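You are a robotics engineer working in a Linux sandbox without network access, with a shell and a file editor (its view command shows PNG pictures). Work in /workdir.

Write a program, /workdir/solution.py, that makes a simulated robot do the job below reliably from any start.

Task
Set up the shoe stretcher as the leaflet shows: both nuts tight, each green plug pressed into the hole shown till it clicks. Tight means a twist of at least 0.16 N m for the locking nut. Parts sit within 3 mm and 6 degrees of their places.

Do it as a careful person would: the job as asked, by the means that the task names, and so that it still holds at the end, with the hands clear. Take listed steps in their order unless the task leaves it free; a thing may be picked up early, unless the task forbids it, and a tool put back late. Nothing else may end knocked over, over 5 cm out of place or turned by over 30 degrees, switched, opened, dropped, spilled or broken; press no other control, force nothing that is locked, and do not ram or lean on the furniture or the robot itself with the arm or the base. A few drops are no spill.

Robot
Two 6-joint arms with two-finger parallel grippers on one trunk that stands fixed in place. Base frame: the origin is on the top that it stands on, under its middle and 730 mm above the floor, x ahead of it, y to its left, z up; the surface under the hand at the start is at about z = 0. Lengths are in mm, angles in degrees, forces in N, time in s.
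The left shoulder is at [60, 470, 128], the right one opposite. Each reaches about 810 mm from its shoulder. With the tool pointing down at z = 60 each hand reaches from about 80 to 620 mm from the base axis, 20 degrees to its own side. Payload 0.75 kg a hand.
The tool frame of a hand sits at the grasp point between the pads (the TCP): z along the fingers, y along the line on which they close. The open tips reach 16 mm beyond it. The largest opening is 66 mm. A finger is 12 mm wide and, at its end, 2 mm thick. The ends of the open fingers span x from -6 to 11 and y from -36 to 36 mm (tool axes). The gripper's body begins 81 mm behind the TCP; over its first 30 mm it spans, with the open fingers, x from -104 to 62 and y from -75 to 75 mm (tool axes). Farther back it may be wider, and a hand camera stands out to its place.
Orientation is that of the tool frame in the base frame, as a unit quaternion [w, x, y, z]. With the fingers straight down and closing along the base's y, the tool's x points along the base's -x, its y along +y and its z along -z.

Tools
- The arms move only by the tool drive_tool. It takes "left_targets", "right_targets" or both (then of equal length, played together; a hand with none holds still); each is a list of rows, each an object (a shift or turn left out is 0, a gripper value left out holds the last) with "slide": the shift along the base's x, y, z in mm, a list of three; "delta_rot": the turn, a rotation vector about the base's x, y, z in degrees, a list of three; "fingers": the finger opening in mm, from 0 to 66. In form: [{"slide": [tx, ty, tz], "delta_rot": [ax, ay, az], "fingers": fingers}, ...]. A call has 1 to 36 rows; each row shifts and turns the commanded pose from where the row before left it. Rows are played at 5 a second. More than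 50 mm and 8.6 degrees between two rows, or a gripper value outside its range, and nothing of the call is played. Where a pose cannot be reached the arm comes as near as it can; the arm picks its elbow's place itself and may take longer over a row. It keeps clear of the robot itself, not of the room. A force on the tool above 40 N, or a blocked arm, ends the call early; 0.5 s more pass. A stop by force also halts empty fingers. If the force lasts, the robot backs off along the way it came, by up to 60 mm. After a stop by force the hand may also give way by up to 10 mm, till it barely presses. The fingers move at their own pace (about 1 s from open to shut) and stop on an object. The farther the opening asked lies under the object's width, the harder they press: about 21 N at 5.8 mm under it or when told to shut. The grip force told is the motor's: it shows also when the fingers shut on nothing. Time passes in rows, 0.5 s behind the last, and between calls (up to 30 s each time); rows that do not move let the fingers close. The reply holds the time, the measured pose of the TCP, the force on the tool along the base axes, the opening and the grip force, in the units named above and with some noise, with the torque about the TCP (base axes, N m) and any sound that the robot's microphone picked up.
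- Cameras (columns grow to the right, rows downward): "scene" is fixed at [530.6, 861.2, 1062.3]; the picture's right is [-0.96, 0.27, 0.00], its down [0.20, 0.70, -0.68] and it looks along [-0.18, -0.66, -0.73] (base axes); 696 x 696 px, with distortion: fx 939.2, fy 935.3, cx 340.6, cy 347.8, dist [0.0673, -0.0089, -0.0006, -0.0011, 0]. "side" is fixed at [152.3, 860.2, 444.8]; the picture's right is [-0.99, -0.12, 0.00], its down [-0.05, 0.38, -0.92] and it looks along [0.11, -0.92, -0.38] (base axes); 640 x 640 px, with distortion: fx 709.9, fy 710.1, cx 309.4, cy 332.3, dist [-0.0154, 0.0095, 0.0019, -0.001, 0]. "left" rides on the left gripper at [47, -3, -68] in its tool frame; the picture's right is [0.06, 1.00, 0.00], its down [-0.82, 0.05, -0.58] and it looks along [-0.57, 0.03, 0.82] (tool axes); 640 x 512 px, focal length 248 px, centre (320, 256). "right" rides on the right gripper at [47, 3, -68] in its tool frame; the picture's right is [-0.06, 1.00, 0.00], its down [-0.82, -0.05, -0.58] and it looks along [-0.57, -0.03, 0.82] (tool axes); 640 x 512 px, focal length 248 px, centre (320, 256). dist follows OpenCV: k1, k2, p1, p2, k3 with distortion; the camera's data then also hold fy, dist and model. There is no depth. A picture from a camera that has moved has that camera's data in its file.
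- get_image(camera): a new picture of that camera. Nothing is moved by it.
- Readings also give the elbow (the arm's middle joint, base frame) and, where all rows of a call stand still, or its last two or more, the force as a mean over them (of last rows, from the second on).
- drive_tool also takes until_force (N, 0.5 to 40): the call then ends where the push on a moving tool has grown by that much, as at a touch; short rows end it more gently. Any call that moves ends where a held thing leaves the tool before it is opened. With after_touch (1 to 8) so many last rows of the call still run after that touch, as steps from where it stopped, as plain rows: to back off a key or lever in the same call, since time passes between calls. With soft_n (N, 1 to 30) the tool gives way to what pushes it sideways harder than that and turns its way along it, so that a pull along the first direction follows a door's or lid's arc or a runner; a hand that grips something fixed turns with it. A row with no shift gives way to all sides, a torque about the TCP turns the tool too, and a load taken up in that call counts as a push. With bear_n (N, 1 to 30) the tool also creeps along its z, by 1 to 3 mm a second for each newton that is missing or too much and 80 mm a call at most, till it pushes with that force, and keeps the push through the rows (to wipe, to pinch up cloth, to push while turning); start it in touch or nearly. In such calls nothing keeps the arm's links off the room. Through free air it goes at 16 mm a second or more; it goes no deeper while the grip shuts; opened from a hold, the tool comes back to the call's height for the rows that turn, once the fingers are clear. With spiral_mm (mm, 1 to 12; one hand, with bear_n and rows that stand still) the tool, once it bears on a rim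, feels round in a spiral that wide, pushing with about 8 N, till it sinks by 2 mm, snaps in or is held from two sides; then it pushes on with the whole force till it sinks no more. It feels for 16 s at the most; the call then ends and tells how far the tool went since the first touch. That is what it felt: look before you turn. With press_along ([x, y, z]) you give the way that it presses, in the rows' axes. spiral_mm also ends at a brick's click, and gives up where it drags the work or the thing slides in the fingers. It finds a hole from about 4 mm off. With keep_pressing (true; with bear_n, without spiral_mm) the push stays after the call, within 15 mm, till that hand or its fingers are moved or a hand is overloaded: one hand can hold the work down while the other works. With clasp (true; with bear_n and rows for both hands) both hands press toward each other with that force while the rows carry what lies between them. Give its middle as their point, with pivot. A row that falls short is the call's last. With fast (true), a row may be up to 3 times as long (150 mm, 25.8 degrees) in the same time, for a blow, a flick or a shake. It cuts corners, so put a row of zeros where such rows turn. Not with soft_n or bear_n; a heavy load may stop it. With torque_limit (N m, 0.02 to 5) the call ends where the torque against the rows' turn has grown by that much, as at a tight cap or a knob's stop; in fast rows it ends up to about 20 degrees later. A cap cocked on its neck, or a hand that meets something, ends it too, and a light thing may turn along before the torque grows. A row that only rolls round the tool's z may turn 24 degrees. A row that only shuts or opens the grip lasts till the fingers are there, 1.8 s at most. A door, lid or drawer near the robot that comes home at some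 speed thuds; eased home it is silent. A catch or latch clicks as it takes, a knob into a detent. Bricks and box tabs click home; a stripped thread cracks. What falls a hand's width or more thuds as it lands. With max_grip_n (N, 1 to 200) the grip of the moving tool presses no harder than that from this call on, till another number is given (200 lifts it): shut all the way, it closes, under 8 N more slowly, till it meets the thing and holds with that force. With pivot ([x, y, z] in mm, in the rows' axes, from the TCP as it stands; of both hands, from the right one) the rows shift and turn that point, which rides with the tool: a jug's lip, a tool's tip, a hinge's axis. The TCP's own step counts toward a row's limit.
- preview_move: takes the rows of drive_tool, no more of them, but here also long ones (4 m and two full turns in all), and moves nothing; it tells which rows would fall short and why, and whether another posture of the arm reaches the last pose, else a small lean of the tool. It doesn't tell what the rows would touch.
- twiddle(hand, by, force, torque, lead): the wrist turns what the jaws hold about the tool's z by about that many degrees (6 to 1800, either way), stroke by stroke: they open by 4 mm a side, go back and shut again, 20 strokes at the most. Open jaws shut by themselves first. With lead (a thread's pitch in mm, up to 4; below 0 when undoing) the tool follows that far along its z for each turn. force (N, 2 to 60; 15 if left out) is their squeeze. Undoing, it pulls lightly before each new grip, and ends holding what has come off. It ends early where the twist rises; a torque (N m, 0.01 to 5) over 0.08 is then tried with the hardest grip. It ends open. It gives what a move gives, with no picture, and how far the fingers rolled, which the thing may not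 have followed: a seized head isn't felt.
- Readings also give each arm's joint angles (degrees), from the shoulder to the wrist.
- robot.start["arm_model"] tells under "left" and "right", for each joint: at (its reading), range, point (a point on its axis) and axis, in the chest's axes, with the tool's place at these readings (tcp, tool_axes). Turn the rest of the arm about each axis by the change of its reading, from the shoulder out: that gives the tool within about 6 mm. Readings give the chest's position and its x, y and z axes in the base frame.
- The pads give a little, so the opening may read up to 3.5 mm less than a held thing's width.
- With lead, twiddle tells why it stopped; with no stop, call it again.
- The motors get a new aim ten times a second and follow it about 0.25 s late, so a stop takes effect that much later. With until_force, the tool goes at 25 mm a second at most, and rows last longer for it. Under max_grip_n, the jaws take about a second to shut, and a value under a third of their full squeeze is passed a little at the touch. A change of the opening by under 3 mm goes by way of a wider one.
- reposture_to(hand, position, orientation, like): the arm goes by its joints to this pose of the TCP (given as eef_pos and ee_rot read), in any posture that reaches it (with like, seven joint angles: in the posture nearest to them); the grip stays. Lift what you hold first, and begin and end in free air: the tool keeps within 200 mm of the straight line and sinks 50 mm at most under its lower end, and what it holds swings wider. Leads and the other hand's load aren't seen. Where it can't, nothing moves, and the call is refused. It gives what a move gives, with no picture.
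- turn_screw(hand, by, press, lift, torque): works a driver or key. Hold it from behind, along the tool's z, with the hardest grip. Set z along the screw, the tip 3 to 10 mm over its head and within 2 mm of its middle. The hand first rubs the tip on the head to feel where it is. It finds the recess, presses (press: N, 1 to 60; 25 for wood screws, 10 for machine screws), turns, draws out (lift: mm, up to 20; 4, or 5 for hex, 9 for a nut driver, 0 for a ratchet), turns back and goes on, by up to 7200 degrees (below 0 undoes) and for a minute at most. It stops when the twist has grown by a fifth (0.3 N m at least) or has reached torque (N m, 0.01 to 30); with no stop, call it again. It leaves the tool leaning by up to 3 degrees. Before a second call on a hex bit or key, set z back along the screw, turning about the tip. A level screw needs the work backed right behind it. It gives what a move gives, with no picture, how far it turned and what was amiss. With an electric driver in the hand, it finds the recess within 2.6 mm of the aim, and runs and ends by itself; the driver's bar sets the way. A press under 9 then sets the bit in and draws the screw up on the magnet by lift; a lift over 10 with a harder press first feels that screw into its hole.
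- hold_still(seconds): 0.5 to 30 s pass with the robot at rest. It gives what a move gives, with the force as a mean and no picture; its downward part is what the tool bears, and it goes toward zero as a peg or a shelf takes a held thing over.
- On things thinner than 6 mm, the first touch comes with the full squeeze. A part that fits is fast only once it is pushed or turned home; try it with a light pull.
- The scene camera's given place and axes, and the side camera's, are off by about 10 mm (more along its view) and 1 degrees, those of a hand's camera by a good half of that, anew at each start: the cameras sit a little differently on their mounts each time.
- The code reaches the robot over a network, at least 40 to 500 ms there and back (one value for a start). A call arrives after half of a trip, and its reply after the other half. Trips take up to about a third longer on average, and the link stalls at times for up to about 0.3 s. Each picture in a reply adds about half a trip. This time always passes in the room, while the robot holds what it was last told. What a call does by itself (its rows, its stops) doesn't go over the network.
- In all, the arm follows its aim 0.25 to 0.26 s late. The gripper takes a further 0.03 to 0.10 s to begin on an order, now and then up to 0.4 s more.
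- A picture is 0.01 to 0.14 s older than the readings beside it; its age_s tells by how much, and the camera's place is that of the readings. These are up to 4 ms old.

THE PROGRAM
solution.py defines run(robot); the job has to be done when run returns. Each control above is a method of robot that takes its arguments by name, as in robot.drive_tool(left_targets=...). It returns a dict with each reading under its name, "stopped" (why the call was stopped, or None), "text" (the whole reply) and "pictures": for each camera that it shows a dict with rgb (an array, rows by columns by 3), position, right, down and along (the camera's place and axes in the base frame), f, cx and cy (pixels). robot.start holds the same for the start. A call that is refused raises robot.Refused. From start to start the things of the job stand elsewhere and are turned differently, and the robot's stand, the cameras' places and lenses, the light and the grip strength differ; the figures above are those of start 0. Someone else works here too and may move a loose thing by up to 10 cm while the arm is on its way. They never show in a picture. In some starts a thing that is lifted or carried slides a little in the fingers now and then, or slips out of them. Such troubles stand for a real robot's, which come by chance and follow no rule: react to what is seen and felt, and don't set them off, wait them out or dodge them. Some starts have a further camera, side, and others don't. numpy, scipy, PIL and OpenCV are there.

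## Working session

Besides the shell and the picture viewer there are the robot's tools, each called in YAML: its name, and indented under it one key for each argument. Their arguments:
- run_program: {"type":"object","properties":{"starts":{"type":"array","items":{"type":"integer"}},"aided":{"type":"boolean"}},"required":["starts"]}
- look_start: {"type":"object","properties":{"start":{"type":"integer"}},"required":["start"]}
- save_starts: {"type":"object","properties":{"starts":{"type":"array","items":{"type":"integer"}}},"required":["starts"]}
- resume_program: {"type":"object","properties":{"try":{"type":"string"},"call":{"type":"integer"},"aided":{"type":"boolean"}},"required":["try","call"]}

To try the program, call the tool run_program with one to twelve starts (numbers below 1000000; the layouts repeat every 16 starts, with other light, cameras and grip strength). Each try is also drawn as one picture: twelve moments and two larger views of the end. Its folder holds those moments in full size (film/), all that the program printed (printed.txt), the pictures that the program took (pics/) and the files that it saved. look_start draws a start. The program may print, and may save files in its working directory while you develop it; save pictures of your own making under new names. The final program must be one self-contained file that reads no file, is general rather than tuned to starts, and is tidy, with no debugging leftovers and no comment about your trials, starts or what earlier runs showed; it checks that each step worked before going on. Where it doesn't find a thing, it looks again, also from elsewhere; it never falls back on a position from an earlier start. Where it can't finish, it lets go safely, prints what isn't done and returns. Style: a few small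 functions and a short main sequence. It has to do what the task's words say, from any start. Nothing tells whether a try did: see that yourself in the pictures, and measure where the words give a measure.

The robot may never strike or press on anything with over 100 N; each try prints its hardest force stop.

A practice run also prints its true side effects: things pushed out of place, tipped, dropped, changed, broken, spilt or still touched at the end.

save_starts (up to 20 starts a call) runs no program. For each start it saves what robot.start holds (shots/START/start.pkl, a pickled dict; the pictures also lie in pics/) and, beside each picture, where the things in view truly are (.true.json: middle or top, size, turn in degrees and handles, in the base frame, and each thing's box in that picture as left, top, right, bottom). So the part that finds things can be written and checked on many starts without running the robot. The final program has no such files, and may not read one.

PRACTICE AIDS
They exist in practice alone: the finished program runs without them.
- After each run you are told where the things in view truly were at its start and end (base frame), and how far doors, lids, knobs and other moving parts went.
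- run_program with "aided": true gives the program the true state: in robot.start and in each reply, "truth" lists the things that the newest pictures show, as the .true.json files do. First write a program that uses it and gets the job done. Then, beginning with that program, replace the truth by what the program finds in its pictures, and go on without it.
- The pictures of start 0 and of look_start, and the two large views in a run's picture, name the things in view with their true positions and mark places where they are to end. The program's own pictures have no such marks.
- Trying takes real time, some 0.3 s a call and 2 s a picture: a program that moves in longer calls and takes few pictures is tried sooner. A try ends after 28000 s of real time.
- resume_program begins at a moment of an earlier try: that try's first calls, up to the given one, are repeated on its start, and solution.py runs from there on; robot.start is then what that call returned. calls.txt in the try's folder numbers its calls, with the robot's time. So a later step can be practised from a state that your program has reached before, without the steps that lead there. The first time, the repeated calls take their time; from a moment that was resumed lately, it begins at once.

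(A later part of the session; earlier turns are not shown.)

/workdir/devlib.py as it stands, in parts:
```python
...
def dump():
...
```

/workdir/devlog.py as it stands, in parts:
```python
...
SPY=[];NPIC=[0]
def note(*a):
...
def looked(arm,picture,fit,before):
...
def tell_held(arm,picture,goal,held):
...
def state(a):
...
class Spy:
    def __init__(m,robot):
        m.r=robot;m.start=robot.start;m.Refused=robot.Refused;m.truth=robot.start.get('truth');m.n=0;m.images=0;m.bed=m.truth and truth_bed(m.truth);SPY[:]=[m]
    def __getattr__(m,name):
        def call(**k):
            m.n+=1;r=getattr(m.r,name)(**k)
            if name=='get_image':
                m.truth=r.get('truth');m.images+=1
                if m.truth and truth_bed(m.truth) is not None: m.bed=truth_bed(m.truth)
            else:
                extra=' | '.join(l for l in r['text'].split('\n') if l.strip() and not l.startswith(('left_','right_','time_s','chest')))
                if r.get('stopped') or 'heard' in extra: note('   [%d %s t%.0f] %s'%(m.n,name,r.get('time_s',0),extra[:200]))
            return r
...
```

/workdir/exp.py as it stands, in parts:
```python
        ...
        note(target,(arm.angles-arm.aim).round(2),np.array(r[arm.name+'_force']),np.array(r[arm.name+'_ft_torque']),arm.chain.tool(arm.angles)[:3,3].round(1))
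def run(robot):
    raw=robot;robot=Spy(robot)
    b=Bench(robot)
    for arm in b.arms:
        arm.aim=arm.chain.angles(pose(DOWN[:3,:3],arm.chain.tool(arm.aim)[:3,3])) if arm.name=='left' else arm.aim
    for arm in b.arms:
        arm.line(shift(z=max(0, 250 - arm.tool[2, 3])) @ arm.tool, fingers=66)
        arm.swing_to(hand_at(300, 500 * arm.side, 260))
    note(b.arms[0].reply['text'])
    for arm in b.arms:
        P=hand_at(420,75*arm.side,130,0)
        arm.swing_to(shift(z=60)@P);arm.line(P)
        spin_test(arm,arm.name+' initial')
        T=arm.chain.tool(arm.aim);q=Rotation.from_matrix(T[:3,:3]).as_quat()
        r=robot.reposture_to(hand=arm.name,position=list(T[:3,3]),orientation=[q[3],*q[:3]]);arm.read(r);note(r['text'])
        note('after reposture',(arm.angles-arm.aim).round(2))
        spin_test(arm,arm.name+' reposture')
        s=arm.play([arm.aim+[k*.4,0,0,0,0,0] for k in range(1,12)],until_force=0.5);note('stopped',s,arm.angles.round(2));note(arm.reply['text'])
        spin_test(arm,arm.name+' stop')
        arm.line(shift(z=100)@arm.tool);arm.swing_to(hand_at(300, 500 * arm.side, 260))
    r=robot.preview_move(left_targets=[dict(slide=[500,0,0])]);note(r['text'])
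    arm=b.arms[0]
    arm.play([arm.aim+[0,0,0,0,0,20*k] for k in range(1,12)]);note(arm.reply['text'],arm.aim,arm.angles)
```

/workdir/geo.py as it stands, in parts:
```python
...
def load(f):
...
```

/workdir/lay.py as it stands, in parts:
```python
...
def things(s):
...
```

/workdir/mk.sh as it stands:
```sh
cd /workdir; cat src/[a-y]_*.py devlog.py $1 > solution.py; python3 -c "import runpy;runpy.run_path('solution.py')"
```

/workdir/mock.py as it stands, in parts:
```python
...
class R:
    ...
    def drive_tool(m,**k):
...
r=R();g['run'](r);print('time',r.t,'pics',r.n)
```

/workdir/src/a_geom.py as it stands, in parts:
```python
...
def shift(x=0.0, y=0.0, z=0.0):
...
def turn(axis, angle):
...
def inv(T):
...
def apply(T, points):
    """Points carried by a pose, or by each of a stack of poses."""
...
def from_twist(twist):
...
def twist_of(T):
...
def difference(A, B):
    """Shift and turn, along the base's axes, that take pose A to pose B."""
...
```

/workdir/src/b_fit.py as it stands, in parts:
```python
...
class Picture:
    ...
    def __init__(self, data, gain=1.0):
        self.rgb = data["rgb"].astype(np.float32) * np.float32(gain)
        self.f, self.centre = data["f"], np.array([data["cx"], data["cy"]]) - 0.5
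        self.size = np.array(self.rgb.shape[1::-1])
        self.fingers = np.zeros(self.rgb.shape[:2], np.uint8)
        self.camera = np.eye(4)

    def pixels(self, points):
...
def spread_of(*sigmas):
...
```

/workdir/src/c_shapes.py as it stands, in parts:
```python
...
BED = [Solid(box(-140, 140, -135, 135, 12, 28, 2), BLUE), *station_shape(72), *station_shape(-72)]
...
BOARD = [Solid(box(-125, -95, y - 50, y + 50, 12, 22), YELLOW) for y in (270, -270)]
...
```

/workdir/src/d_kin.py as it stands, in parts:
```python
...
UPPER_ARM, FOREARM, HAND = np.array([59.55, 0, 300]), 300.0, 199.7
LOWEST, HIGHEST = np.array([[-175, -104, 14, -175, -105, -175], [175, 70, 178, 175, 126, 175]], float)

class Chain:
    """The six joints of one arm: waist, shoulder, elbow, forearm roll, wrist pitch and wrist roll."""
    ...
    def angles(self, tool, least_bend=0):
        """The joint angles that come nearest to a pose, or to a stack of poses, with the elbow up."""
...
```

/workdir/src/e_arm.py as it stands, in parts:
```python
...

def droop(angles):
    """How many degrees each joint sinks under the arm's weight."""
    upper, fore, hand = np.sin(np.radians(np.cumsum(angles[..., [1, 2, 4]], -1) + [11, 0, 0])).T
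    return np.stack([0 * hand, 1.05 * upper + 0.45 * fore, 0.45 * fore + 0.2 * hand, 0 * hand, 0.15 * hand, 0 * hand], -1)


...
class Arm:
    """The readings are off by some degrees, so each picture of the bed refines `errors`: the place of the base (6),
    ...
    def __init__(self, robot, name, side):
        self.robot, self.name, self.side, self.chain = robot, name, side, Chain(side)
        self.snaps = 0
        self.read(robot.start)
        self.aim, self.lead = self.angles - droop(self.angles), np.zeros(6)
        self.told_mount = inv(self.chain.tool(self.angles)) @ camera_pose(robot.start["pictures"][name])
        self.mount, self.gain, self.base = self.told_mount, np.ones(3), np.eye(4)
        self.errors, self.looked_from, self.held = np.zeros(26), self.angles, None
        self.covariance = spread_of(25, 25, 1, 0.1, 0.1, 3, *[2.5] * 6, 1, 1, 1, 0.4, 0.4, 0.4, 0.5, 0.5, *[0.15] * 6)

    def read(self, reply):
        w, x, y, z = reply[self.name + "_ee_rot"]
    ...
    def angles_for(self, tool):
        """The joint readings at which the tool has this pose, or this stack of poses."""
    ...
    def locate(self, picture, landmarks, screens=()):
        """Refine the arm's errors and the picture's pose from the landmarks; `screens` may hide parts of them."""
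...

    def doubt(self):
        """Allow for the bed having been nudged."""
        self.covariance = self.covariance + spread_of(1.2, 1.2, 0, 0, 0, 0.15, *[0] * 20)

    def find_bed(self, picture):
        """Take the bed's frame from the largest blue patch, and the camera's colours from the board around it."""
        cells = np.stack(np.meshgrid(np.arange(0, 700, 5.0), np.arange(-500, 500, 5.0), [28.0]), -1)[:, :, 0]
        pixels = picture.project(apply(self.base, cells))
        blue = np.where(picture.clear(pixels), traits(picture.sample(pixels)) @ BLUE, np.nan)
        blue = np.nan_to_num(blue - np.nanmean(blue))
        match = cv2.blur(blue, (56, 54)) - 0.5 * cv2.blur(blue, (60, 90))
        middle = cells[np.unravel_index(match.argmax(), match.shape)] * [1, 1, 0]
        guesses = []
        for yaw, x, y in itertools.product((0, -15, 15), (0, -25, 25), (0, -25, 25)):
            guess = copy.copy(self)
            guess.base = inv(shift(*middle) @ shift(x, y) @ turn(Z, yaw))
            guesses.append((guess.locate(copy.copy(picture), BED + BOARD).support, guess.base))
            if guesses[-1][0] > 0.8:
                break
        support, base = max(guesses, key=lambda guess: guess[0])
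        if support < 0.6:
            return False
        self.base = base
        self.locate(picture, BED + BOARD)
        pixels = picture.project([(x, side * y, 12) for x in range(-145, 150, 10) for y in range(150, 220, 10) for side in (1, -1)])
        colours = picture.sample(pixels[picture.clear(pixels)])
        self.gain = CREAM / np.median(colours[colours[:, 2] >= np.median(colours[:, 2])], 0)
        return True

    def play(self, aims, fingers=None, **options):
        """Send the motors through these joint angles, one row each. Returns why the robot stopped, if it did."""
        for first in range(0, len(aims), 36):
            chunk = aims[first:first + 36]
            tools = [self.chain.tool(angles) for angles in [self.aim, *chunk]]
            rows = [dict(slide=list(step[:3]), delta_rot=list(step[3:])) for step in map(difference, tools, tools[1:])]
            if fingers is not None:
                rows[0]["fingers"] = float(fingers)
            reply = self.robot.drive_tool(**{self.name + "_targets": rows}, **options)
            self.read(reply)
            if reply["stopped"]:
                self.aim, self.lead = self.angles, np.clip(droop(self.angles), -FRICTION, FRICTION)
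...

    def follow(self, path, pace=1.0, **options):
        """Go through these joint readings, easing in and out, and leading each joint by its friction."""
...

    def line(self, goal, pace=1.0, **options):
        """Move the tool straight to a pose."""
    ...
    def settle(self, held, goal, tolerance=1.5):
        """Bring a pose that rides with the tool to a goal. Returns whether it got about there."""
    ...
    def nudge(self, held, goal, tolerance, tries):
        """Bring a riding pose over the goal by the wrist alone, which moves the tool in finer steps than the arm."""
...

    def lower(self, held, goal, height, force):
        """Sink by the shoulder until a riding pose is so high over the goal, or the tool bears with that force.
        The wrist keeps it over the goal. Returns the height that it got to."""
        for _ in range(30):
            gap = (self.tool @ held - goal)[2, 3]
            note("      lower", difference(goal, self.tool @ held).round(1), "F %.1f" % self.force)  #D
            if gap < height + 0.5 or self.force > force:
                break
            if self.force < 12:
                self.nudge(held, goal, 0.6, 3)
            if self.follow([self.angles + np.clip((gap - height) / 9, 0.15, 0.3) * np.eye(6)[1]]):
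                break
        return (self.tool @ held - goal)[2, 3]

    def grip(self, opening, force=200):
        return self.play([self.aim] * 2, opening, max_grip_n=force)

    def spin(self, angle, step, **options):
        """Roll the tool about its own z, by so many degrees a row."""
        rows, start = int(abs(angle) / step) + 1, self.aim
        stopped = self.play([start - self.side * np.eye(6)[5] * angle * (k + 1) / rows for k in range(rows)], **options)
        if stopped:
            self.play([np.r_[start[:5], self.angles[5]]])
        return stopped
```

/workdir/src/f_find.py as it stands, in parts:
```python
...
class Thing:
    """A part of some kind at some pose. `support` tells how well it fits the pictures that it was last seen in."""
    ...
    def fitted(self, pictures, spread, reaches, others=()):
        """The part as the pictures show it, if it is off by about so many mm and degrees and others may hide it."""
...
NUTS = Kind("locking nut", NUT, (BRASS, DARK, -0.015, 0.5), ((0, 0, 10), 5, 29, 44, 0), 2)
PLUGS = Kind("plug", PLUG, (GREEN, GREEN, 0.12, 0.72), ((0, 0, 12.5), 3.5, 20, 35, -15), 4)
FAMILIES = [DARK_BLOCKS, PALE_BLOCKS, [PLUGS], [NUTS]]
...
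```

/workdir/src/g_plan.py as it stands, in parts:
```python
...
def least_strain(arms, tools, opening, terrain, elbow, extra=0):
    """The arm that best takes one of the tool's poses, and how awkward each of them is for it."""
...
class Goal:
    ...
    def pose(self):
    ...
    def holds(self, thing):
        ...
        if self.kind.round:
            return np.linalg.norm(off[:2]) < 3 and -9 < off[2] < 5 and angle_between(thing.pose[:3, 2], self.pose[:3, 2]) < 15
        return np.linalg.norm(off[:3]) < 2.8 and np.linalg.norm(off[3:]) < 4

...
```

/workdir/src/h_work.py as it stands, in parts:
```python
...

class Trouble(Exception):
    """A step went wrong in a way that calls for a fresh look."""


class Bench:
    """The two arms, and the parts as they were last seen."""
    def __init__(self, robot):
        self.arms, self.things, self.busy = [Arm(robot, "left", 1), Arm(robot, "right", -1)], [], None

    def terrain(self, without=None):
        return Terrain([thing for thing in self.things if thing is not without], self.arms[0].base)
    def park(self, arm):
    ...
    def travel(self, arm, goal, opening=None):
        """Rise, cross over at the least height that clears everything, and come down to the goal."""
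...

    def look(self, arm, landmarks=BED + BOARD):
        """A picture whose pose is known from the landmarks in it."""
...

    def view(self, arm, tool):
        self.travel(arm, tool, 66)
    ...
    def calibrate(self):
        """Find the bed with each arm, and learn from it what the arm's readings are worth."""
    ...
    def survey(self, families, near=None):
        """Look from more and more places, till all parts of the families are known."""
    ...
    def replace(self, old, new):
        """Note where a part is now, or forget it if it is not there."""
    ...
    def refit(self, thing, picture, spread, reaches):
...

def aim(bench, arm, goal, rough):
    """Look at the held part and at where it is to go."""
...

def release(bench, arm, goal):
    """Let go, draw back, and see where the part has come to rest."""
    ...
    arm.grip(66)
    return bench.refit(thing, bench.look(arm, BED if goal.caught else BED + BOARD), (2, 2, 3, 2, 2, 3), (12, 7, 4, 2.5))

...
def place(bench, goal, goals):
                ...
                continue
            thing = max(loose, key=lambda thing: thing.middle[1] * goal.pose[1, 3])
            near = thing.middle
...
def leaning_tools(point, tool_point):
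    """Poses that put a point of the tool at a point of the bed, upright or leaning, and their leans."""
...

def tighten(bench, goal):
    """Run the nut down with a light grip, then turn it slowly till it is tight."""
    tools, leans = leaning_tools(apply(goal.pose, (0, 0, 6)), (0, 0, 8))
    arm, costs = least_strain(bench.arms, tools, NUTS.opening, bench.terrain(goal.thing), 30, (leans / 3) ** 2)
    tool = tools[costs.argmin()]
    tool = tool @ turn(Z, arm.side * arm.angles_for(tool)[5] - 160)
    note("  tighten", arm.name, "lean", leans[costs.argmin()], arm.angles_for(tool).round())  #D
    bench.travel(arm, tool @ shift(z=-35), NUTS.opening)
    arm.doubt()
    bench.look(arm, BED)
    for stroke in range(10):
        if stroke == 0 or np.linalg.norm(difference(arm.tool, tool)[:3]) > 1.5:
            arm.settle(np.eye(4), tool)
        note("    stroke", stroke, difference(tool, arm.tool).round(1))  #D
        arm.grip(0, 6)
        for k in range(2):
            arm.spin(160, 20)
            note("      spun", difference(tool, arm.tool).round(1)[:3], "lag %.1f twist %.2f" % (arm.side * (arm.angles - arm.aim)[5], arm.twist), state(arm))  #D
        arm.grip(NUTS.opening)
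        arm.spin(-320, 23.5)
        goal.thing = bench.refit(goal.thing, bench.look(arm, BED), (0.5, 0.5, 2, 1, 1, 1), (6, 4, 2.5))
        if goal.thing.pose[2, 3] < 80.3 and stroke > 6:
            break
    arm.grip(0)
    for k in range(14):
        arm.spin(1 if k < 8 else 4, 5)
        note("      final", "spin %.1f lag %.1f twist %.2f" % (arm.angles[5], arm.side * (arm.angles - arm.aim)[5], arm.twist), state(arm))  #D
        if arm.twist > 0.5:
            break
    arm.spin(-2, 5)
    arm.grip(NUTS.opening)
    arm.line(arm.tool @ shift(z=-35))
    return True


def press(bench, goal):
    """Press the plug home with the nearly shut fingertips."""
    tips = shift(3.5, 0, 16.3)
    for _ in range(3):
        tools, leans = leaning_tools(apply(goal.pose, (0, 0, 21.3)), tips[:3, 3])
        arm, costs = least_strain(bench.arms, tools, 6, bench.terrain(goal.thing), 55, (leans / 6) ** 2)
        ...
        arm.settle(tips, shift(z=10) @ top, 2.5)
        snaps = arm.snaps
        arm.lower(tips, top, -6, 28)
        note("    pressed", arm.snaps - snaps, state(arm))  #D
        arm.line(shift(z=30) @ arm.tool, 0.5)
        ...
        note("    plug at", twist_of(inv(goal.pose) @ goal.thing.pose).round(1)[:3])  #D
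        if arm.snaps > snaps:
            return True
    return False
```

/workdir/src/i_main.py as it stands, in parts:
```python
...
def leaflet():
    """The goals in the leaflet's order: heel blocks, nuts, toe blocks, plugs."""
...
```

```bash
cd /workdir && python3 - <<'E'
def sub(f,a,b):
    s=open(f).read();assert s.count(a)==1,(f,a,s.count(a));open(f,'w').write(s.replace(a,b))
def between(f,a,b,new):
    s=open(f).read();i=s.index(a);j=s.index(b,i+1) if b else len(s);open(f,'w').write(s[:i]+new+s[j:])
A='src/e_arm.py';H='src/h_work.py'
sub('src/d_kin.py','[[-175, -104, 14, -175, -105, -175], [175, 70, 178, 175, 126, 175]]','[[-174, -101, 16, -174, -103, -174], [174, 68, 175, 174, 124, 174]]')
sub(A,'def droop(angles):','''class Trouble(Exception):
    """A step went wrong in a way that calls for a fresh look."""


def droop(angles):''')
sub(H,'''class Trouble(Exception):
    """A step went wrong in a way that calls for a fresh look."""


''','')
sub(A,"        self.aim, self.lead = self.angles - droop(self.angles), np.zeros(6)\n","")
sub(A,"*[0.15] * 6)\n","*[0.15] * 6)\n        self.rest()\n")
between(A,'    def doubt(self):','    def find_bed','''    def doubt(self, size=1.2):
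        """Allow for the bed having been nudged by about so many mm."""
        self.covariance = self.covariance + spread_of(size, size, 0, 0, 0, size / 5, *[0] * 20)

''')
between(A,'    def play(self','    def follow','''    def rest(self):
        """Have the motors hold the arm where it is. From then on `aim` is the very pose that the robot was told."""
        self.aim, self.lead = np.clip(self.angles - droop(self.angles), LOWEST, HIGHEST), np.zeros(6)
        tool = self.chain.tool(self.aim)
        with contextlib.suppress(self.robot.Refused):
            self.read(self.robot.reposture_to(hand=self.name, position=list(tool[:3, 3]), like=list(np.insert(self.aim, 2, 0)),
                                              orientation=list(np.roll(Rotation.from_matrix(tool[:3, :3]).as_quat(), 1))))

    def play(self, aims, fingers=None, **options):
        """Send the motors through these joint angles, one row each. Returns why the robot stopped, if it did."""
        for first in range(0, len(aims), 36):
            chunk = aims[first:first + 36]
            tools = [self.chain.tool(angles) for angles in [self.aim, *chunk]]
            rows = [dict(slide=list(step[:3]), delta_rot=list(step[3:])) for step in map(difference, tools, tools[1:])]
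            if fingers is not None:
                rows[0]["fingers"] = float(np.clip(fingers, 0, 66))
            try:
                reply = self.robot.drive_tool(**{self.name + "_targets": rows}, **options)
            except self.robot.Refused as refusal:
                self.rest()
                raise Trouble(refusal)
            self.read(reply)
            self.aim = chunk[-1]
            if reply["stopped"] or "out of reach" in reply["text"]:
                self.rest()
                return reply["stopped"] or "out of reach"

''')
between(A,'    def lower(self','    def grip','''    def lower(self, held, goal, height, force):
        """Sink by the shoulder until a riding pose is so high over the goal, the tool bears with that force, or
        something snaps in. The wrist keeps it over the goal. Returns the height that it got to."""
        snaps = self.snaps
        for _ in range(30):
            gap = (self.tool @ held - goal)[2, 3]
            note("      lower", difference(goal, self.tool @ held).round(1), "F %.1f" % self.force)  #D
            if gap < height + 0.5 or self.force > force or self.snaps > snaps:
                break
            if self.force < 12:
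                self.nudge(held, goal, 0.6, 3)
            if self.follow([self.angles + np.clip((gap - height) / 9, 0.15, 0.3) * np.eye(6)[1]]):
                break
        return (self.tool @ held - goal)[2, 3]

''')
between(A,'    def spin(self',None,'''    def spin(self, angle, step, **options):
        """Roll the tool about its own z, by so many degrees a row, and let it come to rest."""
        rows = int(np.ceil(abs(angle) / step))
        shares = np.minimum(np.arange(1, rows + 3) / rows, 1)
        return self.play([self.aim - self.side * np.eye(6)[5] * angle * share for share in shares], **options)
''')
between(H,'    def look(self','    def view','''    def look(self, arm, landmarks=None):
        """A picture whose pose is known from the landmarks in it. If the bed has slid on the board, it alone counts."""
        screens = [(thing.kind.body, thing.pose) for thing in self.things]
        if arm.held:
            screens.append((arm.held.kind.body, arm.tool @ arm.held.pose))
        picture = arm.picture()
        before = picture.camera  #D
        fit = first = arm.locate(picture, landmarks or self.landmarks, screens)
        for size in (2, 6):
            if fit.support < 0.5 and fit.count > 40:
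                note("      relocate %.2f %d" % (fit.support, fit.count))  #D
                arm.doubt(size)
                fit = arm.locate(picture, BED, screens)
        if not landmarks and first.support < 0.5 and fit.support > 0.7 and fit.count > 100:
            note("      BED ALONE")  #D
            self.landmarks = BED
        looked(arm, picture, fit, before)  #D
        picture.located = fit.support > 0.5
        return picture

''')
sub(H,'''Arm(robot, "right", -1)], [], None
''','''Arm(robot, "right", -1)], [], None
        self.landmarks = BED + BOARD
''')
sub('src/b_fit.py',"        self.camera = np.eye(4)\n","        self.camera, self.located = np.eye(4), False\n")
between(H,'def aim(bench','def release','''def aim(bench, arm, goal):
    """Look at the held part and at where it is to go. Returns whether both were seen."""
    if arm.opening < arm.held.kind.width - 6:
        raise Trouble(f"the {arm.held.kind.name} slipped out")
    picture = bench.look(arm, BED if goal.caught else None)
    in_hand = copy.copy(picture)
    in_hand.camera = arm.mount
    held = arm.held.fitted([in_hand], (1, 0.5, 1, 1, 2, 1), (5, 3, 2.5))
    held = max(held, arm.held.fitted([in_hand], (3, 1, 3, 2, 6, 2), (14, 8, 4, 2.5)), key=lambda fit: fit.support - 0.03 * (fit is not held))
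    tell_held(arm, picture, goal, held)  #D
    if held.seen:
        arm.held = held
    if goal.anchor:
        carried = Thing(held.kind, picture.camera @ inv(arm.mount) @ arm.held.pose)
        block = max((goal.anchor.thing.fitted([picture], spread, reaches, [carried]) for spread, reaches in
                     (((1, 1, 0.3, 0.3, 0.3, 0.7), (4, 2.5)), ((4, 4, 0.3, 0.3, 0.3, 2), (14, 8, 4, 2.5)))), key=lambda fit: fit.support)
        if block.seen:
            goal.anchor.thing = bench.replace(goal.anchor.thing, block)
        return held.seen and block.seen
    return held.seen and (picture.located or not goal.caught)


def seat(bench, arm, goal):
    """Lower the held part until the goal has caught it; where it meets an edge, lift it and aim again."""
    bench.travel(arm, shift(z=goal.clear + 20) @ goal.pose @ inv(arm.held.pose))
    arm.doubt()
    for offset in ((0, 0), (0, 0), (1, 0), (-1, 0), (0, 1), (0, -1)):
        seen = aim(bench, arm, goal)
        if not arm.settle(arm.held.pose, shift(z=goal.clear + 7) @ goal.pose, 2.5):
            break
        if not (aim(bench, arm, goal) or seen or not goal.caught):
            break
        gap = arm.lower(arm.held.pose, shift(*offset) @ goal.pose, goal.caught, 12)
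        note("    peck", offset, "gap %.1f" % gap, state(arm))  #D
        if gap < goal.caught + 1.5 or not goal.caught:
            if not goal.kind.round:
                arm.line(shift(z=-gap) @ arm.tool, 0.25)
                note("    down", difference(goal.pose, arm.tool @ arm.held.pose).round(1), state(arm))  #D
            return
        arm.line(shift(z=goal.clear + 14 - gap) @ arm.tool, 0.4)
    raise Trouble(f"the {goal.kind.name} does not go in")


''')
sub(H,"bench.look(arm, BED if goal.caught else BED + BOARD), (2, 2, 3","bench.look(arm, BED if goal.caught else None), (2, 2, 3")
sub(H,"key=lambda thing: thing.middle[1] * goal.pose[1, 3])","key=lambda thing: (goal.holds(thing), thing.middle[1] * goal.pose[1, 3]))")
sub('src/g_plan.py',"-9 < off[2] < 5 and","-10 < off[2] < 6.5 and")
sub('src/g_plan.py',"np.linalg.norm(off[:3]) < 2.8 and np.linalg.norm(off[3:]) < 4","np.linalg.norm(off[:2]) < 2.7 and abs(off[2]) < 2.7 and np.linalg.norm(off[3:]) < 4")
between(H,'def tighten(','def press','''def tighten(bench, goal):
    """Run the nut down in quick strokes, feel slowly for its seat, and twist it tight."""
    tools, leans = leaning_tools(apply(goal.pose, (0, 0, 6)), (0, 0, 12))
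    arm, costs = least_strain(bench.arms, tools, NUTS.opening, bench.terrain(goal.thing), 30, (leans / 3) ** 2)
    tool = tools[costs.argmin()]
    tool = tool @ turn(Z, arm.side * arm.angles_for(tool)[5] - 160)
    note("  tighten", arm.name, "lean", leans[costs.argmin()], arm.angles_for(tool).round())  #D
    for roll in (170, 0):
        bench.travel(arm, tool @ shift(z=-35) @ turn(Z, roll), NUTS.opening)
        arm.doubt()
        bench.look(arm, BED)
    axis, turned, tight = inv(from_twist(arm.errors[12:18])), 0, False
    note("    axis", twist_of(axis))  #D
    for stroke in range(12):
        place = shift(z=3.5 - min(turned, THREAD) / THREAD * 6) @ tool
        if np.linalg.norm(difference(arm.tool @ axis, place)[:3] / (1.5, 1.5, 2.5)) > 1:
            arm.settle(axis, place, 2)
        note("    stroke", stroke, turned, difference(place, arm.tool @ axis).round(1))  #D
        start, quick = arm.angles[5], np.clip(THREAD - 70 - turned, 0, 315)
        if quick > 20:
            arm.grip(0, 10)
            arm.spin(quick, 20, torque_limit=0.2)
            note("      spun", difference(place, arm.tool @ axis).round(1)[:3], "twist %.2f" % arm.twist, state(arm))  #D
        if quick < 200:
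            arm.grip(0)
            if arm.spin(315 - abs(arm.angles[5] - start), 2.5, torque_limit=0.08):
                tight = twist_home(arm)
        turned += abs(arm.angles[5] - start)
        arm.grip(NUTS.opening)
        if tight:
            break
        arm.spin(arm.side * arm.aim[5] - 160, 23.5)
        goal.thing = bench.refit(goal.thing, bench.look(arm, BED), (0.5, 0.5, 2, 1, 1, 1), (6, 4, 2.5))
    note("    turned", turned)  #D
    arm.line(arm.tool @ shift(z=-35))
    goal.thing = bench.refit(goal.thing, bench.look(arm, BED), (0.5, 0.5, 2, 1, 1, 1), (6, 4, 2.5))
    return tight


def twist_home(arm):
    """Twist a degree at a time until the nut is tight. Returns whether it is."""
    for _ in range(20):
        arm.spin(1, 1)
        note("      final", "spin %.1f lag %.1f twist %.2f" % (arm.angles[5], arm.side * (arm.angles - arm.aim)[5], arm.twist), arm.tool[:3, 3].round(1), state(arm))  #D
        if arm.twist > TIGHT:
            return True
    return False


THREAD, TIGHT = 2160, 0.45


''')
sub(H,'''        snaps = arm.snaps
        arm.lower(tips, top, -6, 28)
''','''        snaps = arm.snaps
        home = arm.lower(tips, top, -6, 28) < 0.5 or arm.snaps > snaps
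''')
sub(H,"        if arm.snaps > snaps:\n            return True","        if home:\n            return True")
between('src/i_main.py','def run(robot)',None,'''def run(robot):
    robot = Spy(robot)  #D
    if RESUME:  #D
        return dev_resume(robot)  #D
    bench, goals = Bench(robot), leaflet()
    bench.calibrate()
    bench.survey(FAMILIES)
    dev_work(bench, goals, 0)
''')
s=open('devlog.py').read()
s=s.replace("            m.n+=1;r=getattr(m.r,name)(**k)\n","""            m.n+=1
            try: r=getattr(m.r,name)(**k)
            except m.Refused as e: note('   REFUSED',name,e);raise
            m.t=r.get('time_s',m.t)
            if m.t>CAP or os.path.exists('/workdir/STOP'): raise TimeoutError('dev cap')
""").replace("m.n=0;m.images=0;","m.n=0;m.t=0;m.images=0;")
s=s.replace("not l.startswith(('left_','right_','time_s','chest')))","not l.startswith(('left_','right_','time_s','chest','left joints allow','right joints allow','stops so far')))").replace("if r.get('stopped') or 'heard' in extra:","if extra:")
s+='''
CAP=2300;RESUME=None;UNTIL=99
def checkpoint(bench,goals,k):
    th=lambda t:(t.kind.name,t.pose,t.support)
    d=dict(arms=[{a:b for a,b in vars(arm).items() if a not in('robot','chain','held')} for arm in bench.arms],things=[th(t) for t in bench.things],busy=bench.arms.index(bench.busy),bed=bench.landmarks is BED,
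           goals=[[i for i,t in enumerate(bench.things) if t is g.thing] for g in goals],k=k,n=SPY[0].n,truthbed=SPY[0].bed)
    pickle.dump(d,open('check%d.pkl'%SPY[0].n,'wb'));note('CHECK',k,'call',SPY[0].n,'cpu %.0f'%time.process_time())
def dev_resume(robot):
    d=pickle.load(open(RESUME,'rb'));K={k.name:k for f in FAMILIES for k in f};bench=Bench.__new__(Bench);bench.arms=[];robot.n=d['n'];robot.bed=d['truthbed']
    for a in d['arms']:
        arm=Arm.__new__(Arm);vars(arm).update(a,robot=robot,chain=Chain(a['side']),held=None);bench.arms.append(arm)
    bench.things=[Thing(K[n],T,s) for n,T,s in d['things']];bench.busy=bench.arms[d['busy']];bench.landmarks=BED if d['bed'] else BED+BOARD;goals=leaflet()
    for g,i in zip(goals,d['goals']): g.thing=bench.things[i[0]] if i else None
    dev_work(bench,goals,d['k'])
def dev_work(bench,goals,first):
    for k,goal in list(enumerate(goals))[first:UNTIL]:
        checkpoint(bench,goals,k)
        done = place(bench, goal, goals)
        if goal.kind.round: checkpoint(bench,goals,k)
        try:
            done = done and {NUTS: tighten, PLUGS: press}.get(goal.kind, lambda *_: True)(bench, goal)
        except Trouble as trouble:
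            note("  TROUBLE", trouble)
            done = False
        note("GOAL", goal.kind.name, done, "t%.0f" % SPY[0].t)
        if not done:
            print("not done:", goal.kind.name);break
    bench.park(bench.busy)
'''
open('devlog.py','w').write(s)
E
echo "UNTIL=4;CAP=1200" > exp.py; sh mk.sh exp.py; cat mock.py | head -40; python3 lay.py | cut -c1-200
```

```text
"""kinematic stub: catches crashes and row limits"""
import pickle,runpy,sys,os,json,glob,numpy as np
g=runpy.run_path('/workdir/solution.py');globals().update({k:v for k,v in g.items() if not k.startswith('__')})
s=int(sys.argv[1])
class R:
    start=pickle.load(open(f'/workdir/shots/{s%16}/start.pkl','rb'))
    class Refused(Exception): pass
    def __init__(m):
        seen={}
        for f in sorted(glob.glob(f'/workdir/shots/{s%16}/pics/*.true.json')):
            d=json.load(open(f))
            for t in (d if isinstance(d,list) else d['things']): seen[str(t['centre'])]=t
        m.start['truth']=list(seen.values());m.T={};m.t=0;m.o={'left':66,'right':66};m.M={};m.n=0;m.q={}
        for h in m.o:
            q=m.start[h+'_ee_rot'];m.T[h]=pose(Rotation.from_quat([*q[1:],q[0]]).as_matrix(),m.start[h+'_eef_pos']);m.M[h]=inv(m.T[h])@camera_pose(m.start['pictures'][h])
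            c=Chain(1 if h=='left' else -1);q=c.angles(m.T[h]);m.T[h]=c.tool(q-droop(q));m.q[h]=q
    def now(m,h):
        c=Chain(1 if h=='left' else -1);q=c.angles(m.T[h]);q=q+droop(q);m.q[h]=np.clip(m.q[h],q-FRICTION*1.1,q+FRICTION*1.1);return c.tool(m.q[h])
    def reply(m):
        r=dict(m.start,stopped=None,text='',time_s=m.t)
        for h in m.T:
            T=m.now(h);q=Rotation.from_matrix(T[:3,:3]).as_quat();r[h+'_eef_pos']=T[:3,3];r[h+'_ee_rot']=[q[3],*q[:3]];r[h+'_opening']=m.o[h]
        return r
    def drive_tool(m,**k):
        for h in m.T:
            rows=k.get(h+'_targets',[]);assert len(rows)<=36
            for r in rows:
                assert np.linalg.norm(r['slide'])<50 and np.linalg.norm(r['delta_rot'])<8.6,r
                m.T[h]=moved(m.T[h],np.r_[r['slide'],r['delta_rot']]);m.o[h]=r.get('fingers',m.o[h]);m.t+=.2;m.now(h)
        m.t+=.7;return m.reply()
    def hold_still(m,seconds): return m.reply()
    def twiddle(m,**k): return m.reply()
    def get_image(m,camera):
        m.n+=1;C=m.now(camera)@m.M[camera] if camera in m.M else np.eye(4)
        return dict(pictures={camera:dict(rgb=np.zeros((512,640,3),'u1'),f=247.7,cx=320,cy=256,position=C[:3,3],right=C[:3,0],down=C[:3,1],along=C[:3,2])},truth=m.start['truth'])
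d=f'/workdir/tmp/mock_start{s}';os.makedirs(d,exist_ok=True);os.chdir(d)
if os.path.exists('log.txt'): os.remove('log.txt')
r=R();g['run'](r);print('time',r.t,'pics',r.n)
0 lptb 380,133,38 y-90 | sptb 390,212,38 y-90 | phb 412,300,32 y-90 | ldtb 139,-234,33 y-82 t6 | sdtb 390,-322,38 y-90 | dhb 412,-410,32 y-90 | bp 482,210,23 | bp 165,186,11 | ln 180,142,8 | bp 491,-3
1 lptb 380,133,38 y-90 | sptb 390,212,38 y-90 | phb 412,300,32 y-90 | ldtb 380,-243,38 y-90 | sdtb 406,-321,38 y88 | dhb 412,-410,32 y-90 | bp 496,262,23 | bp 524,147,12 t139 | ln 259,131,20 | bp 272,
2 lptb 380,183,38 y-90 | sptb 390,262,38 y-90 | phb 412,350,32 y-90 | ldtb 380,-193,38 y-90 | sdtb 390,-272,38 y-90 | dhb 412,-360,32 y-90 | bp 148,259,11 | bp 154,77,11 | ln 208,224,20 | bp 238,-347,
3 lptb 381,134,38 y-90 | sptb 153,128,33 y-88 t7 | phb 413,301,32 y-90 | ldtb 424,-247,38 y-114 | sdtb 160,-310,26 y176 | dhb 414,-406,32 y-90 | bp 257,155,23 | bp 503,290,23 | ln 311,301,20 | bp 459,
4 lptb 380,83,38 y-90 | sptb 390,162,38 y-90 | phb 412,250,32 y-90 | ldtb 445,-282,38 y-86 | sdtb 141,-245,26 y-154 | dhb 412,-460,32 y-90 | bp 204,145,23 | bp 144,15,11 | ln 248,88,20 | bp 329,-383,2
5 lptb 380,133,38 y-90 | sptb 390,212,38 y-90 | phb 412,300,32 y-90 | ldtb 380,-243,38 y-90 | sdtb 390,-322,38 y-90 | dhb 412,-410,32 y-90 | bp 156,190,11 | bp 474,348,27 t2 | ln 226,136,20 | bp 429,-
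6 lptb 380,183,38 y-90 | sptb 390,262,38 y-90 | phb 412,350,32 y-90 | ldtb 380,-193,38 y-90 | sdtb 455,-277,38 y97 | dhb 412,-360,32 y-90 | bp 178,32,11 | bp 164,239,11 | ln 163,191,8 | bp 446,-442,11
7 lptb 380,133,38 y-90 | sptb 490,209,38 y-112 | phb 412,300,32 y-90 | ldtb 380,-243,38 y-90 | sdtb 390,-322,38 y-90 | dhb 412,-410,32 y-90 | bp 152,143,11 | bp 157,91,11 | ln 183,187,10 t23 | bp 159,
8 lptb 380,133,38 y-90 | sptb 146,40,26 y-9 | phb 412,300,32 y-90 | ldtb 380,-243,38 y-90 | sdtb 390,-322,38 y-90 | dhb 412,-410,32 y-90 | bp 155,-47,11 | bp 494,318,23 | ln 481,245,20 | bp 161,-172,1
9 lptb 399,194,38 y94 | sptb 390,262,38 y-90 | phb 412,350,32 y-90 | ldtb 380,-193,38 y-90 | sdtb 390,-272,38 y-90 | dhb 412,-360,32 y-90 | bp 164,231,11 | bp 471,367,23 | ln 310,350,20 | bp 174,-52,1
10 lptb 380,133,38 y-90 | sptb 390,212,38 y-90 | phb 412,300,32 y-90 | ldtb 244,-235,38 y83 | sdtb 390,-322,38 y-90 | dhb 412,-410,32 y-90 | bp 153,189,11 | bp 163,-39,11 | ln 310,300,20 | bp 169,-75,
11 lptb 380,133,38 y-90 | sptb 154,-75,26 y-16 | phb 412,300,32 y-90 | ldtb 380,-243,38 y-90 | sdtb 390,-322,38 y-90 | dhb 412,-410,32 y-90 | bp 148,116,11 | bp 258,149,23 | ln 155,47,8 | bp 243,-423,
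12 lptb 380,133,38 y-90 | sptb 390,212,38 y-90 | phb 412,300,32 y-90 | ldtb 380,-243,38 y-90 | sdtb 501,-346,38 y9 | dhb 412,-410,32 y-90 | bp 245,113,23 | bp 164,176,11 | ln 177,129,14 t90 | bp 427,-
13 lptb 380,83,38 y-90 | sptb 390,162,38 y-90 | phb 412,250,32 y-90 | ldtb 413,-290,38 y-96 | sdtb 390,-372,38 y-90 | dhb 412,-460,32 y-90 | bp 206,57,23 | bp 157,145,11 | ln 310,250,20 | bp 287,-538,
14 lptb 136,-4,26 y-144 | sptb 390,212,38 y-90 | phb 412,300,32 y-90 | ldtb 380,-243,38 y-90 | sdtb 390,-322,38 y-90 | dhb 412,-410,32 y-90 | bp 496,225,23 | bp 152,-106,11 | ln 154,107,8 | bp 278,-41
15 lptb 380,183,38 y-90 | sptb 390,262,38 y-90 | phb 412,350,32 y-90 | ldtb 380,-193,38 y-90 | sdtb 175,-336,33 y-157 t19 | dhb 412,-360,32 y-90 | bp 181,225,11 | bp 451,456,11 t180 | ln 245,165,20 | 
```

run_program:
  starts: [42,34,36,44]
  aided: true

```text
start 42: the program ran to its end; ended at 578 s after 386 calls; force stops 0; side effects: none; picture: runs/018_start42/film.png
truly, at the start (base frame, mm): long pale toe block middle [380.0, 133.0, 38.0], turned -90.0 degrees; short pale toe block middle [390.0, 212.0, 38.0], turned -90.0 degrees; pale heel block middle [412.0, 300.0, 32.0], turned -90.0 degrees; long dark toe block middle [244.0, -235.0, 38.0], turned 83.0 degrees; short dark toe block middle [390.0, -322.0, 38.0], turned -90.0 degrees; dark heel block middle [412.0, -410.0, 32.0], turned -90.0 degrees; bunion plug middle [153.0, 189.0, 11.0], turned -23.0 degrees; bunion plug middle [163.0, -39.0, 11.0], turned 92.0 degrees; locking nut middle [310.0, 300.0, 20.0], turned -90.0 degrees; bunion plug middle [169.0, -75.0, 11.0], turned -158.0 degrees; bunion plug middle [279.0, -418.0, 23.0], turned -115.0 degrees; locking nut middle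 [489.0, -269.0, 20.0], turned 56.0 degrees; shoe stretcher bed middle [350.0, -55.0, 53.0], turned -90.0 degrees; cream work board middle [350.0, -55.0, 12.0], turned -90.0 degrees; shoe stretcher leaflet middle [630.0, -55.0, 133.0], turned -90.0 degrees
truly, at the end (base frame, mm): long pale toe block middle [380.0, 133.0, 38.0], turned -90.0 degrees; short pale toe block middle [390.0, 212.0, 38.0], turned -90.0 degrees; pale heel block middle [447.0, 17.0, 60.0], turned -90.0 degrees; long dark toe block middle [244.0, -235.0, 38.0], turned 83.0 degrees; short dark toe block middle [390.0, -322.0, 38.0], turned -90.0 degrees; dark heel block middle [447.0, -127.0, 60.0], turned -90.0 degrees; bunion plug middle [153.0, 189.0, 11.0], turned -23.0 degrees; bunion plug middle [163.0, -39.0, 11.0], turned 92.0 degrees; locking nut middle [310.0, 300.0, 20.0], turned -90.0 degrees; bunion plug middle [169.0, -75.0, 11.0], turned -158.0 degrees; bunion plug middle [279.0, -418.0, 23.0], turned -115.0 degrees; locking nut middle [445.0, -127.0, 88.0], turned -22.0 degrees
not done: locking nut

start 34: the program ran to its end; ended at 797 s after 450 calls; force stops 0; side effects: none; picture: runs/018_start34/film.png
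truly, at the start (base frame, mm): long pale toe block middle [380.0, 183.0, 38.0], turned -90.0 degrees; short pale toe block middle [390.0, 262.0, 38.0], turned -90.0 degrees; pale heel block middle [412.0, 350.0, 32.0], turned -90.0 degrees; long dark toe block middle [380.0, -193.0, 38.0], turned -90.0 degrees; short dark toe block middle [390.0, -272.0, 38.0], turned -90.0 degrees; dark heel block middle [412.0, -360.0, 32.0], turned -90.0 degrees; bunion plug middle [148.0, 259.0, 11.0], turned 152.0 degrees; bunion plug middle [154.0, 77.0, 11.0], turned 34.0 degrees; locking nut middle [208.0, 224.0, 20.0], turned 4.0 degrees; bunion plug middle [238.0, -347.0, 23.0], turned 122.0 degrees; bunion plug middle [293.0, -350.0, 23.0], turned 70.0 degrees; locking nut middle [142.0, -192.0, 8.0], turned -130.0 degrees; shoe stretcher bed middle [350.0, -5.0, 53.0], turned -90.0 degrees; cream work board middle [350.0, -5.0, 12.0], turned -90.0 degrees; shoe stretcher leaflet middle [620.0, 90.0, 133.0], turned -90.0 degrees
truly, at the end (base frame, mm): long pale toe block middle [380.0, 183.0, 38.0], turned -90.0 degrees; short pale toe block middle [390.0, 262.0, 38.0], turned -90.0 degrees; pale heel block middle [446.0, 67.0, 60.0], turned -87.0 degrees; long dark toe block middle [380.0, -193.0, 38.0], turned -90.0 degrees; short dark toe block middle [390.0, -272.0, 38.0], turned -90.0 degrees; dark heel block middle [446.0, -76.0, 60.0], turned -90.0 degrees; bunion plug middle [148.0, 259.0, 11.0], turned 152.0 degrees; bunion plug middle [154.0, 77.0, 11.0], turned 34.0 degrees; locking nut middle [444.0, 67.0, 88.0], turned 106.0 degrees; bunion plug middle [238.0, -347.0, 23.0], turned 122.0 degrees; bunion plug middle [293.0, -350.0, 23.0], turned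 70.0 degrees; locking nut middle [444.0, -77.0, 88.0], turned -145.0 degrees

start 36: the program ran to its end; ended at 736 s after 472 calls; force stops 0; side effects: none; picture: runs/018_start36/film.png
truly, at the start (base frame, mm): long pale toe block middle [380.0, 83.0, 38.0], turned -90.0 degrees; short pale toe block middle [390.0, 162.0, 38.0], turned -90.0 degrees; pale heel block middle [412.0, 250.0, 32.0], turned -90.0 degrees; long dark toe block middle [445.0, -282.0, 38.0], turned -86.0 degrees; short dark toe block middle [141.0, -245.0, 26.0], turned -154.0 degrees; dark heel block middle [412.0, -460.0, 32.0], turned -90.0 degrees; bunion plug middle [204.0, 145.0, 23.0], turned -4.0 degrees; bunion plug middle [144.0, 15.0, 11.0], turned -150.0 degrees; locking nut middle [248.0, 88.0, 20.0], turned 142.0 degrees; bunion plug middle [329.0, -383.0, 23.0], turned -169.0 degrees; bunion plug middle [280.0, -318.0, 23.0], turned 3.0 degrees; locking nut middle [271.0, -452.0, 20.0], turned 28.0 degrees; shoe stretcher bed middle [350.0, -105.0, 53.0], turned -90.0 degrees; cream work board middle [350.0, -105.0, 12.0], turned -90.0 degrees; shoe stretcher leaflet middle [636.0, -75.0, 133.0], turned -90.0 degrees
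truly, at the end (base frame, mm): long pale toe block middle [380.0, 83.0, 38.0], turned -90.0 degrees; short pale toe block middle [390.0, 161.0, 38.0], turned -90.0 degrees; pale heel block middle [447.0, -34.0, 60.0], turned -88.0 degrees; long dark toe block middle [444.0, -283.0, 38.0], turned -86.0 degrees; short dark toe block middle [141.0, -245.0, 26.0], turned -154.0 degrees; dark heel block middle [446.0, -178.0, 60.0], turned -90.0 degrees; bunion plug middle [204.0, 145.0, 23.0], turned -4.0 degrees; bunion plug middle [144.0, 15.0, 11.0], turned -150.0 degrees; locking nut middle [444.0, -34.0, 88.0], turned 103.0 degrees; bunion plug middle [329.0, -383.0, 23.0], turned -169.0 degrees; bunion plug middle [280.0, -318.0, 23.0], turned 3.0 degrees; locking nut middle [444.0, -178.0, 88.0], turned 40.0 degrees

start 44: the program ran to its end; ended at 783 s after 501 calls; force stops 1, the hardest at 40 N; side effects: none; picture: runs/018_start44/film.png
truly, at the start (base frame, mm): long pale toe block middle [380.0, 133.0, 38.0], turned -90.0 degrees; short pale toe block middle [390.0, 212.0, 38.0], turned -90.0 degrees; pale heel block middle [412.0, 300.0, 32.0], turned -90.0 degrees; long dark toe block middle [380.0, -243.0, 38.0], turned -90.0 degrees; short dark toe block middle [501.0, -346.0, 38.0], turned 9.0 degrees; dark heel block middle [412.0, -410.0, 32.0], turned -90.0 degrees; bunion plug middle [245.0, 113.0, 23.0], turned 14.0 degrees; bunion plug middle [164.0, 176.0, 11.0], turned 95.0 degrees; locking nut middle [177.0, 129.0, 14.0], turned 87.0 degrees; bunion plug middle [427.0, -494.0, 11.0], turned -121.0 degrees; bunion plug middle [245.0, -392.0, 23.0], turned 56.0 degrees; locking nut middle [341.0, -443.0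, 20.0], turned -118.0 degrees; shoe stretcher bed middle [350.0, -55.0, 53.0], turned -90.0 degrees; cream work board middle [350.0, -55.0, 12.0], turned -90.0 degrees; shoe stretcher leaflet middle [625.0, -49.0, 133.0], turned -90.0 degrees
truly, at the end (base frame, mm): long pale toe block middle [380.0, 134.0, 38.0], turned -90.0 degrees; short pale toe block middle [390.0, 212.0, 38.0], turned -90.0 degrees; pale heel block middle [446.0, 18.0, 60.0], turned -90.0 degrees; long dark toe block middle [380.0, -243.0, 38.0], turned -90.0 degrees; short dark toe block middle [501.0, -346.0, 38.0], turned 9.0 degrees; dark heel block middle [446.0, -126.0, 60.0], turned -90.0 degrees; bunion plug middle [245.0, 113.0, 23.0], turned 14.0 degrees; bunion plug middle [164.0, 176.0, 11.0], turned 95.0 degrees; locking nut middle [444.0, 18.0, 88.0], turned -83.0 degrees; bunion plug middle [427.0, -494.0, 11.0], turned -121.0 degrees; bunion plug middle [245.0, -392.0, 23.0], turned 56.0 degrees; locking nut middle [444.0, -126.0, 88.0], turned 162.0 degrees
not done: locking nut
```

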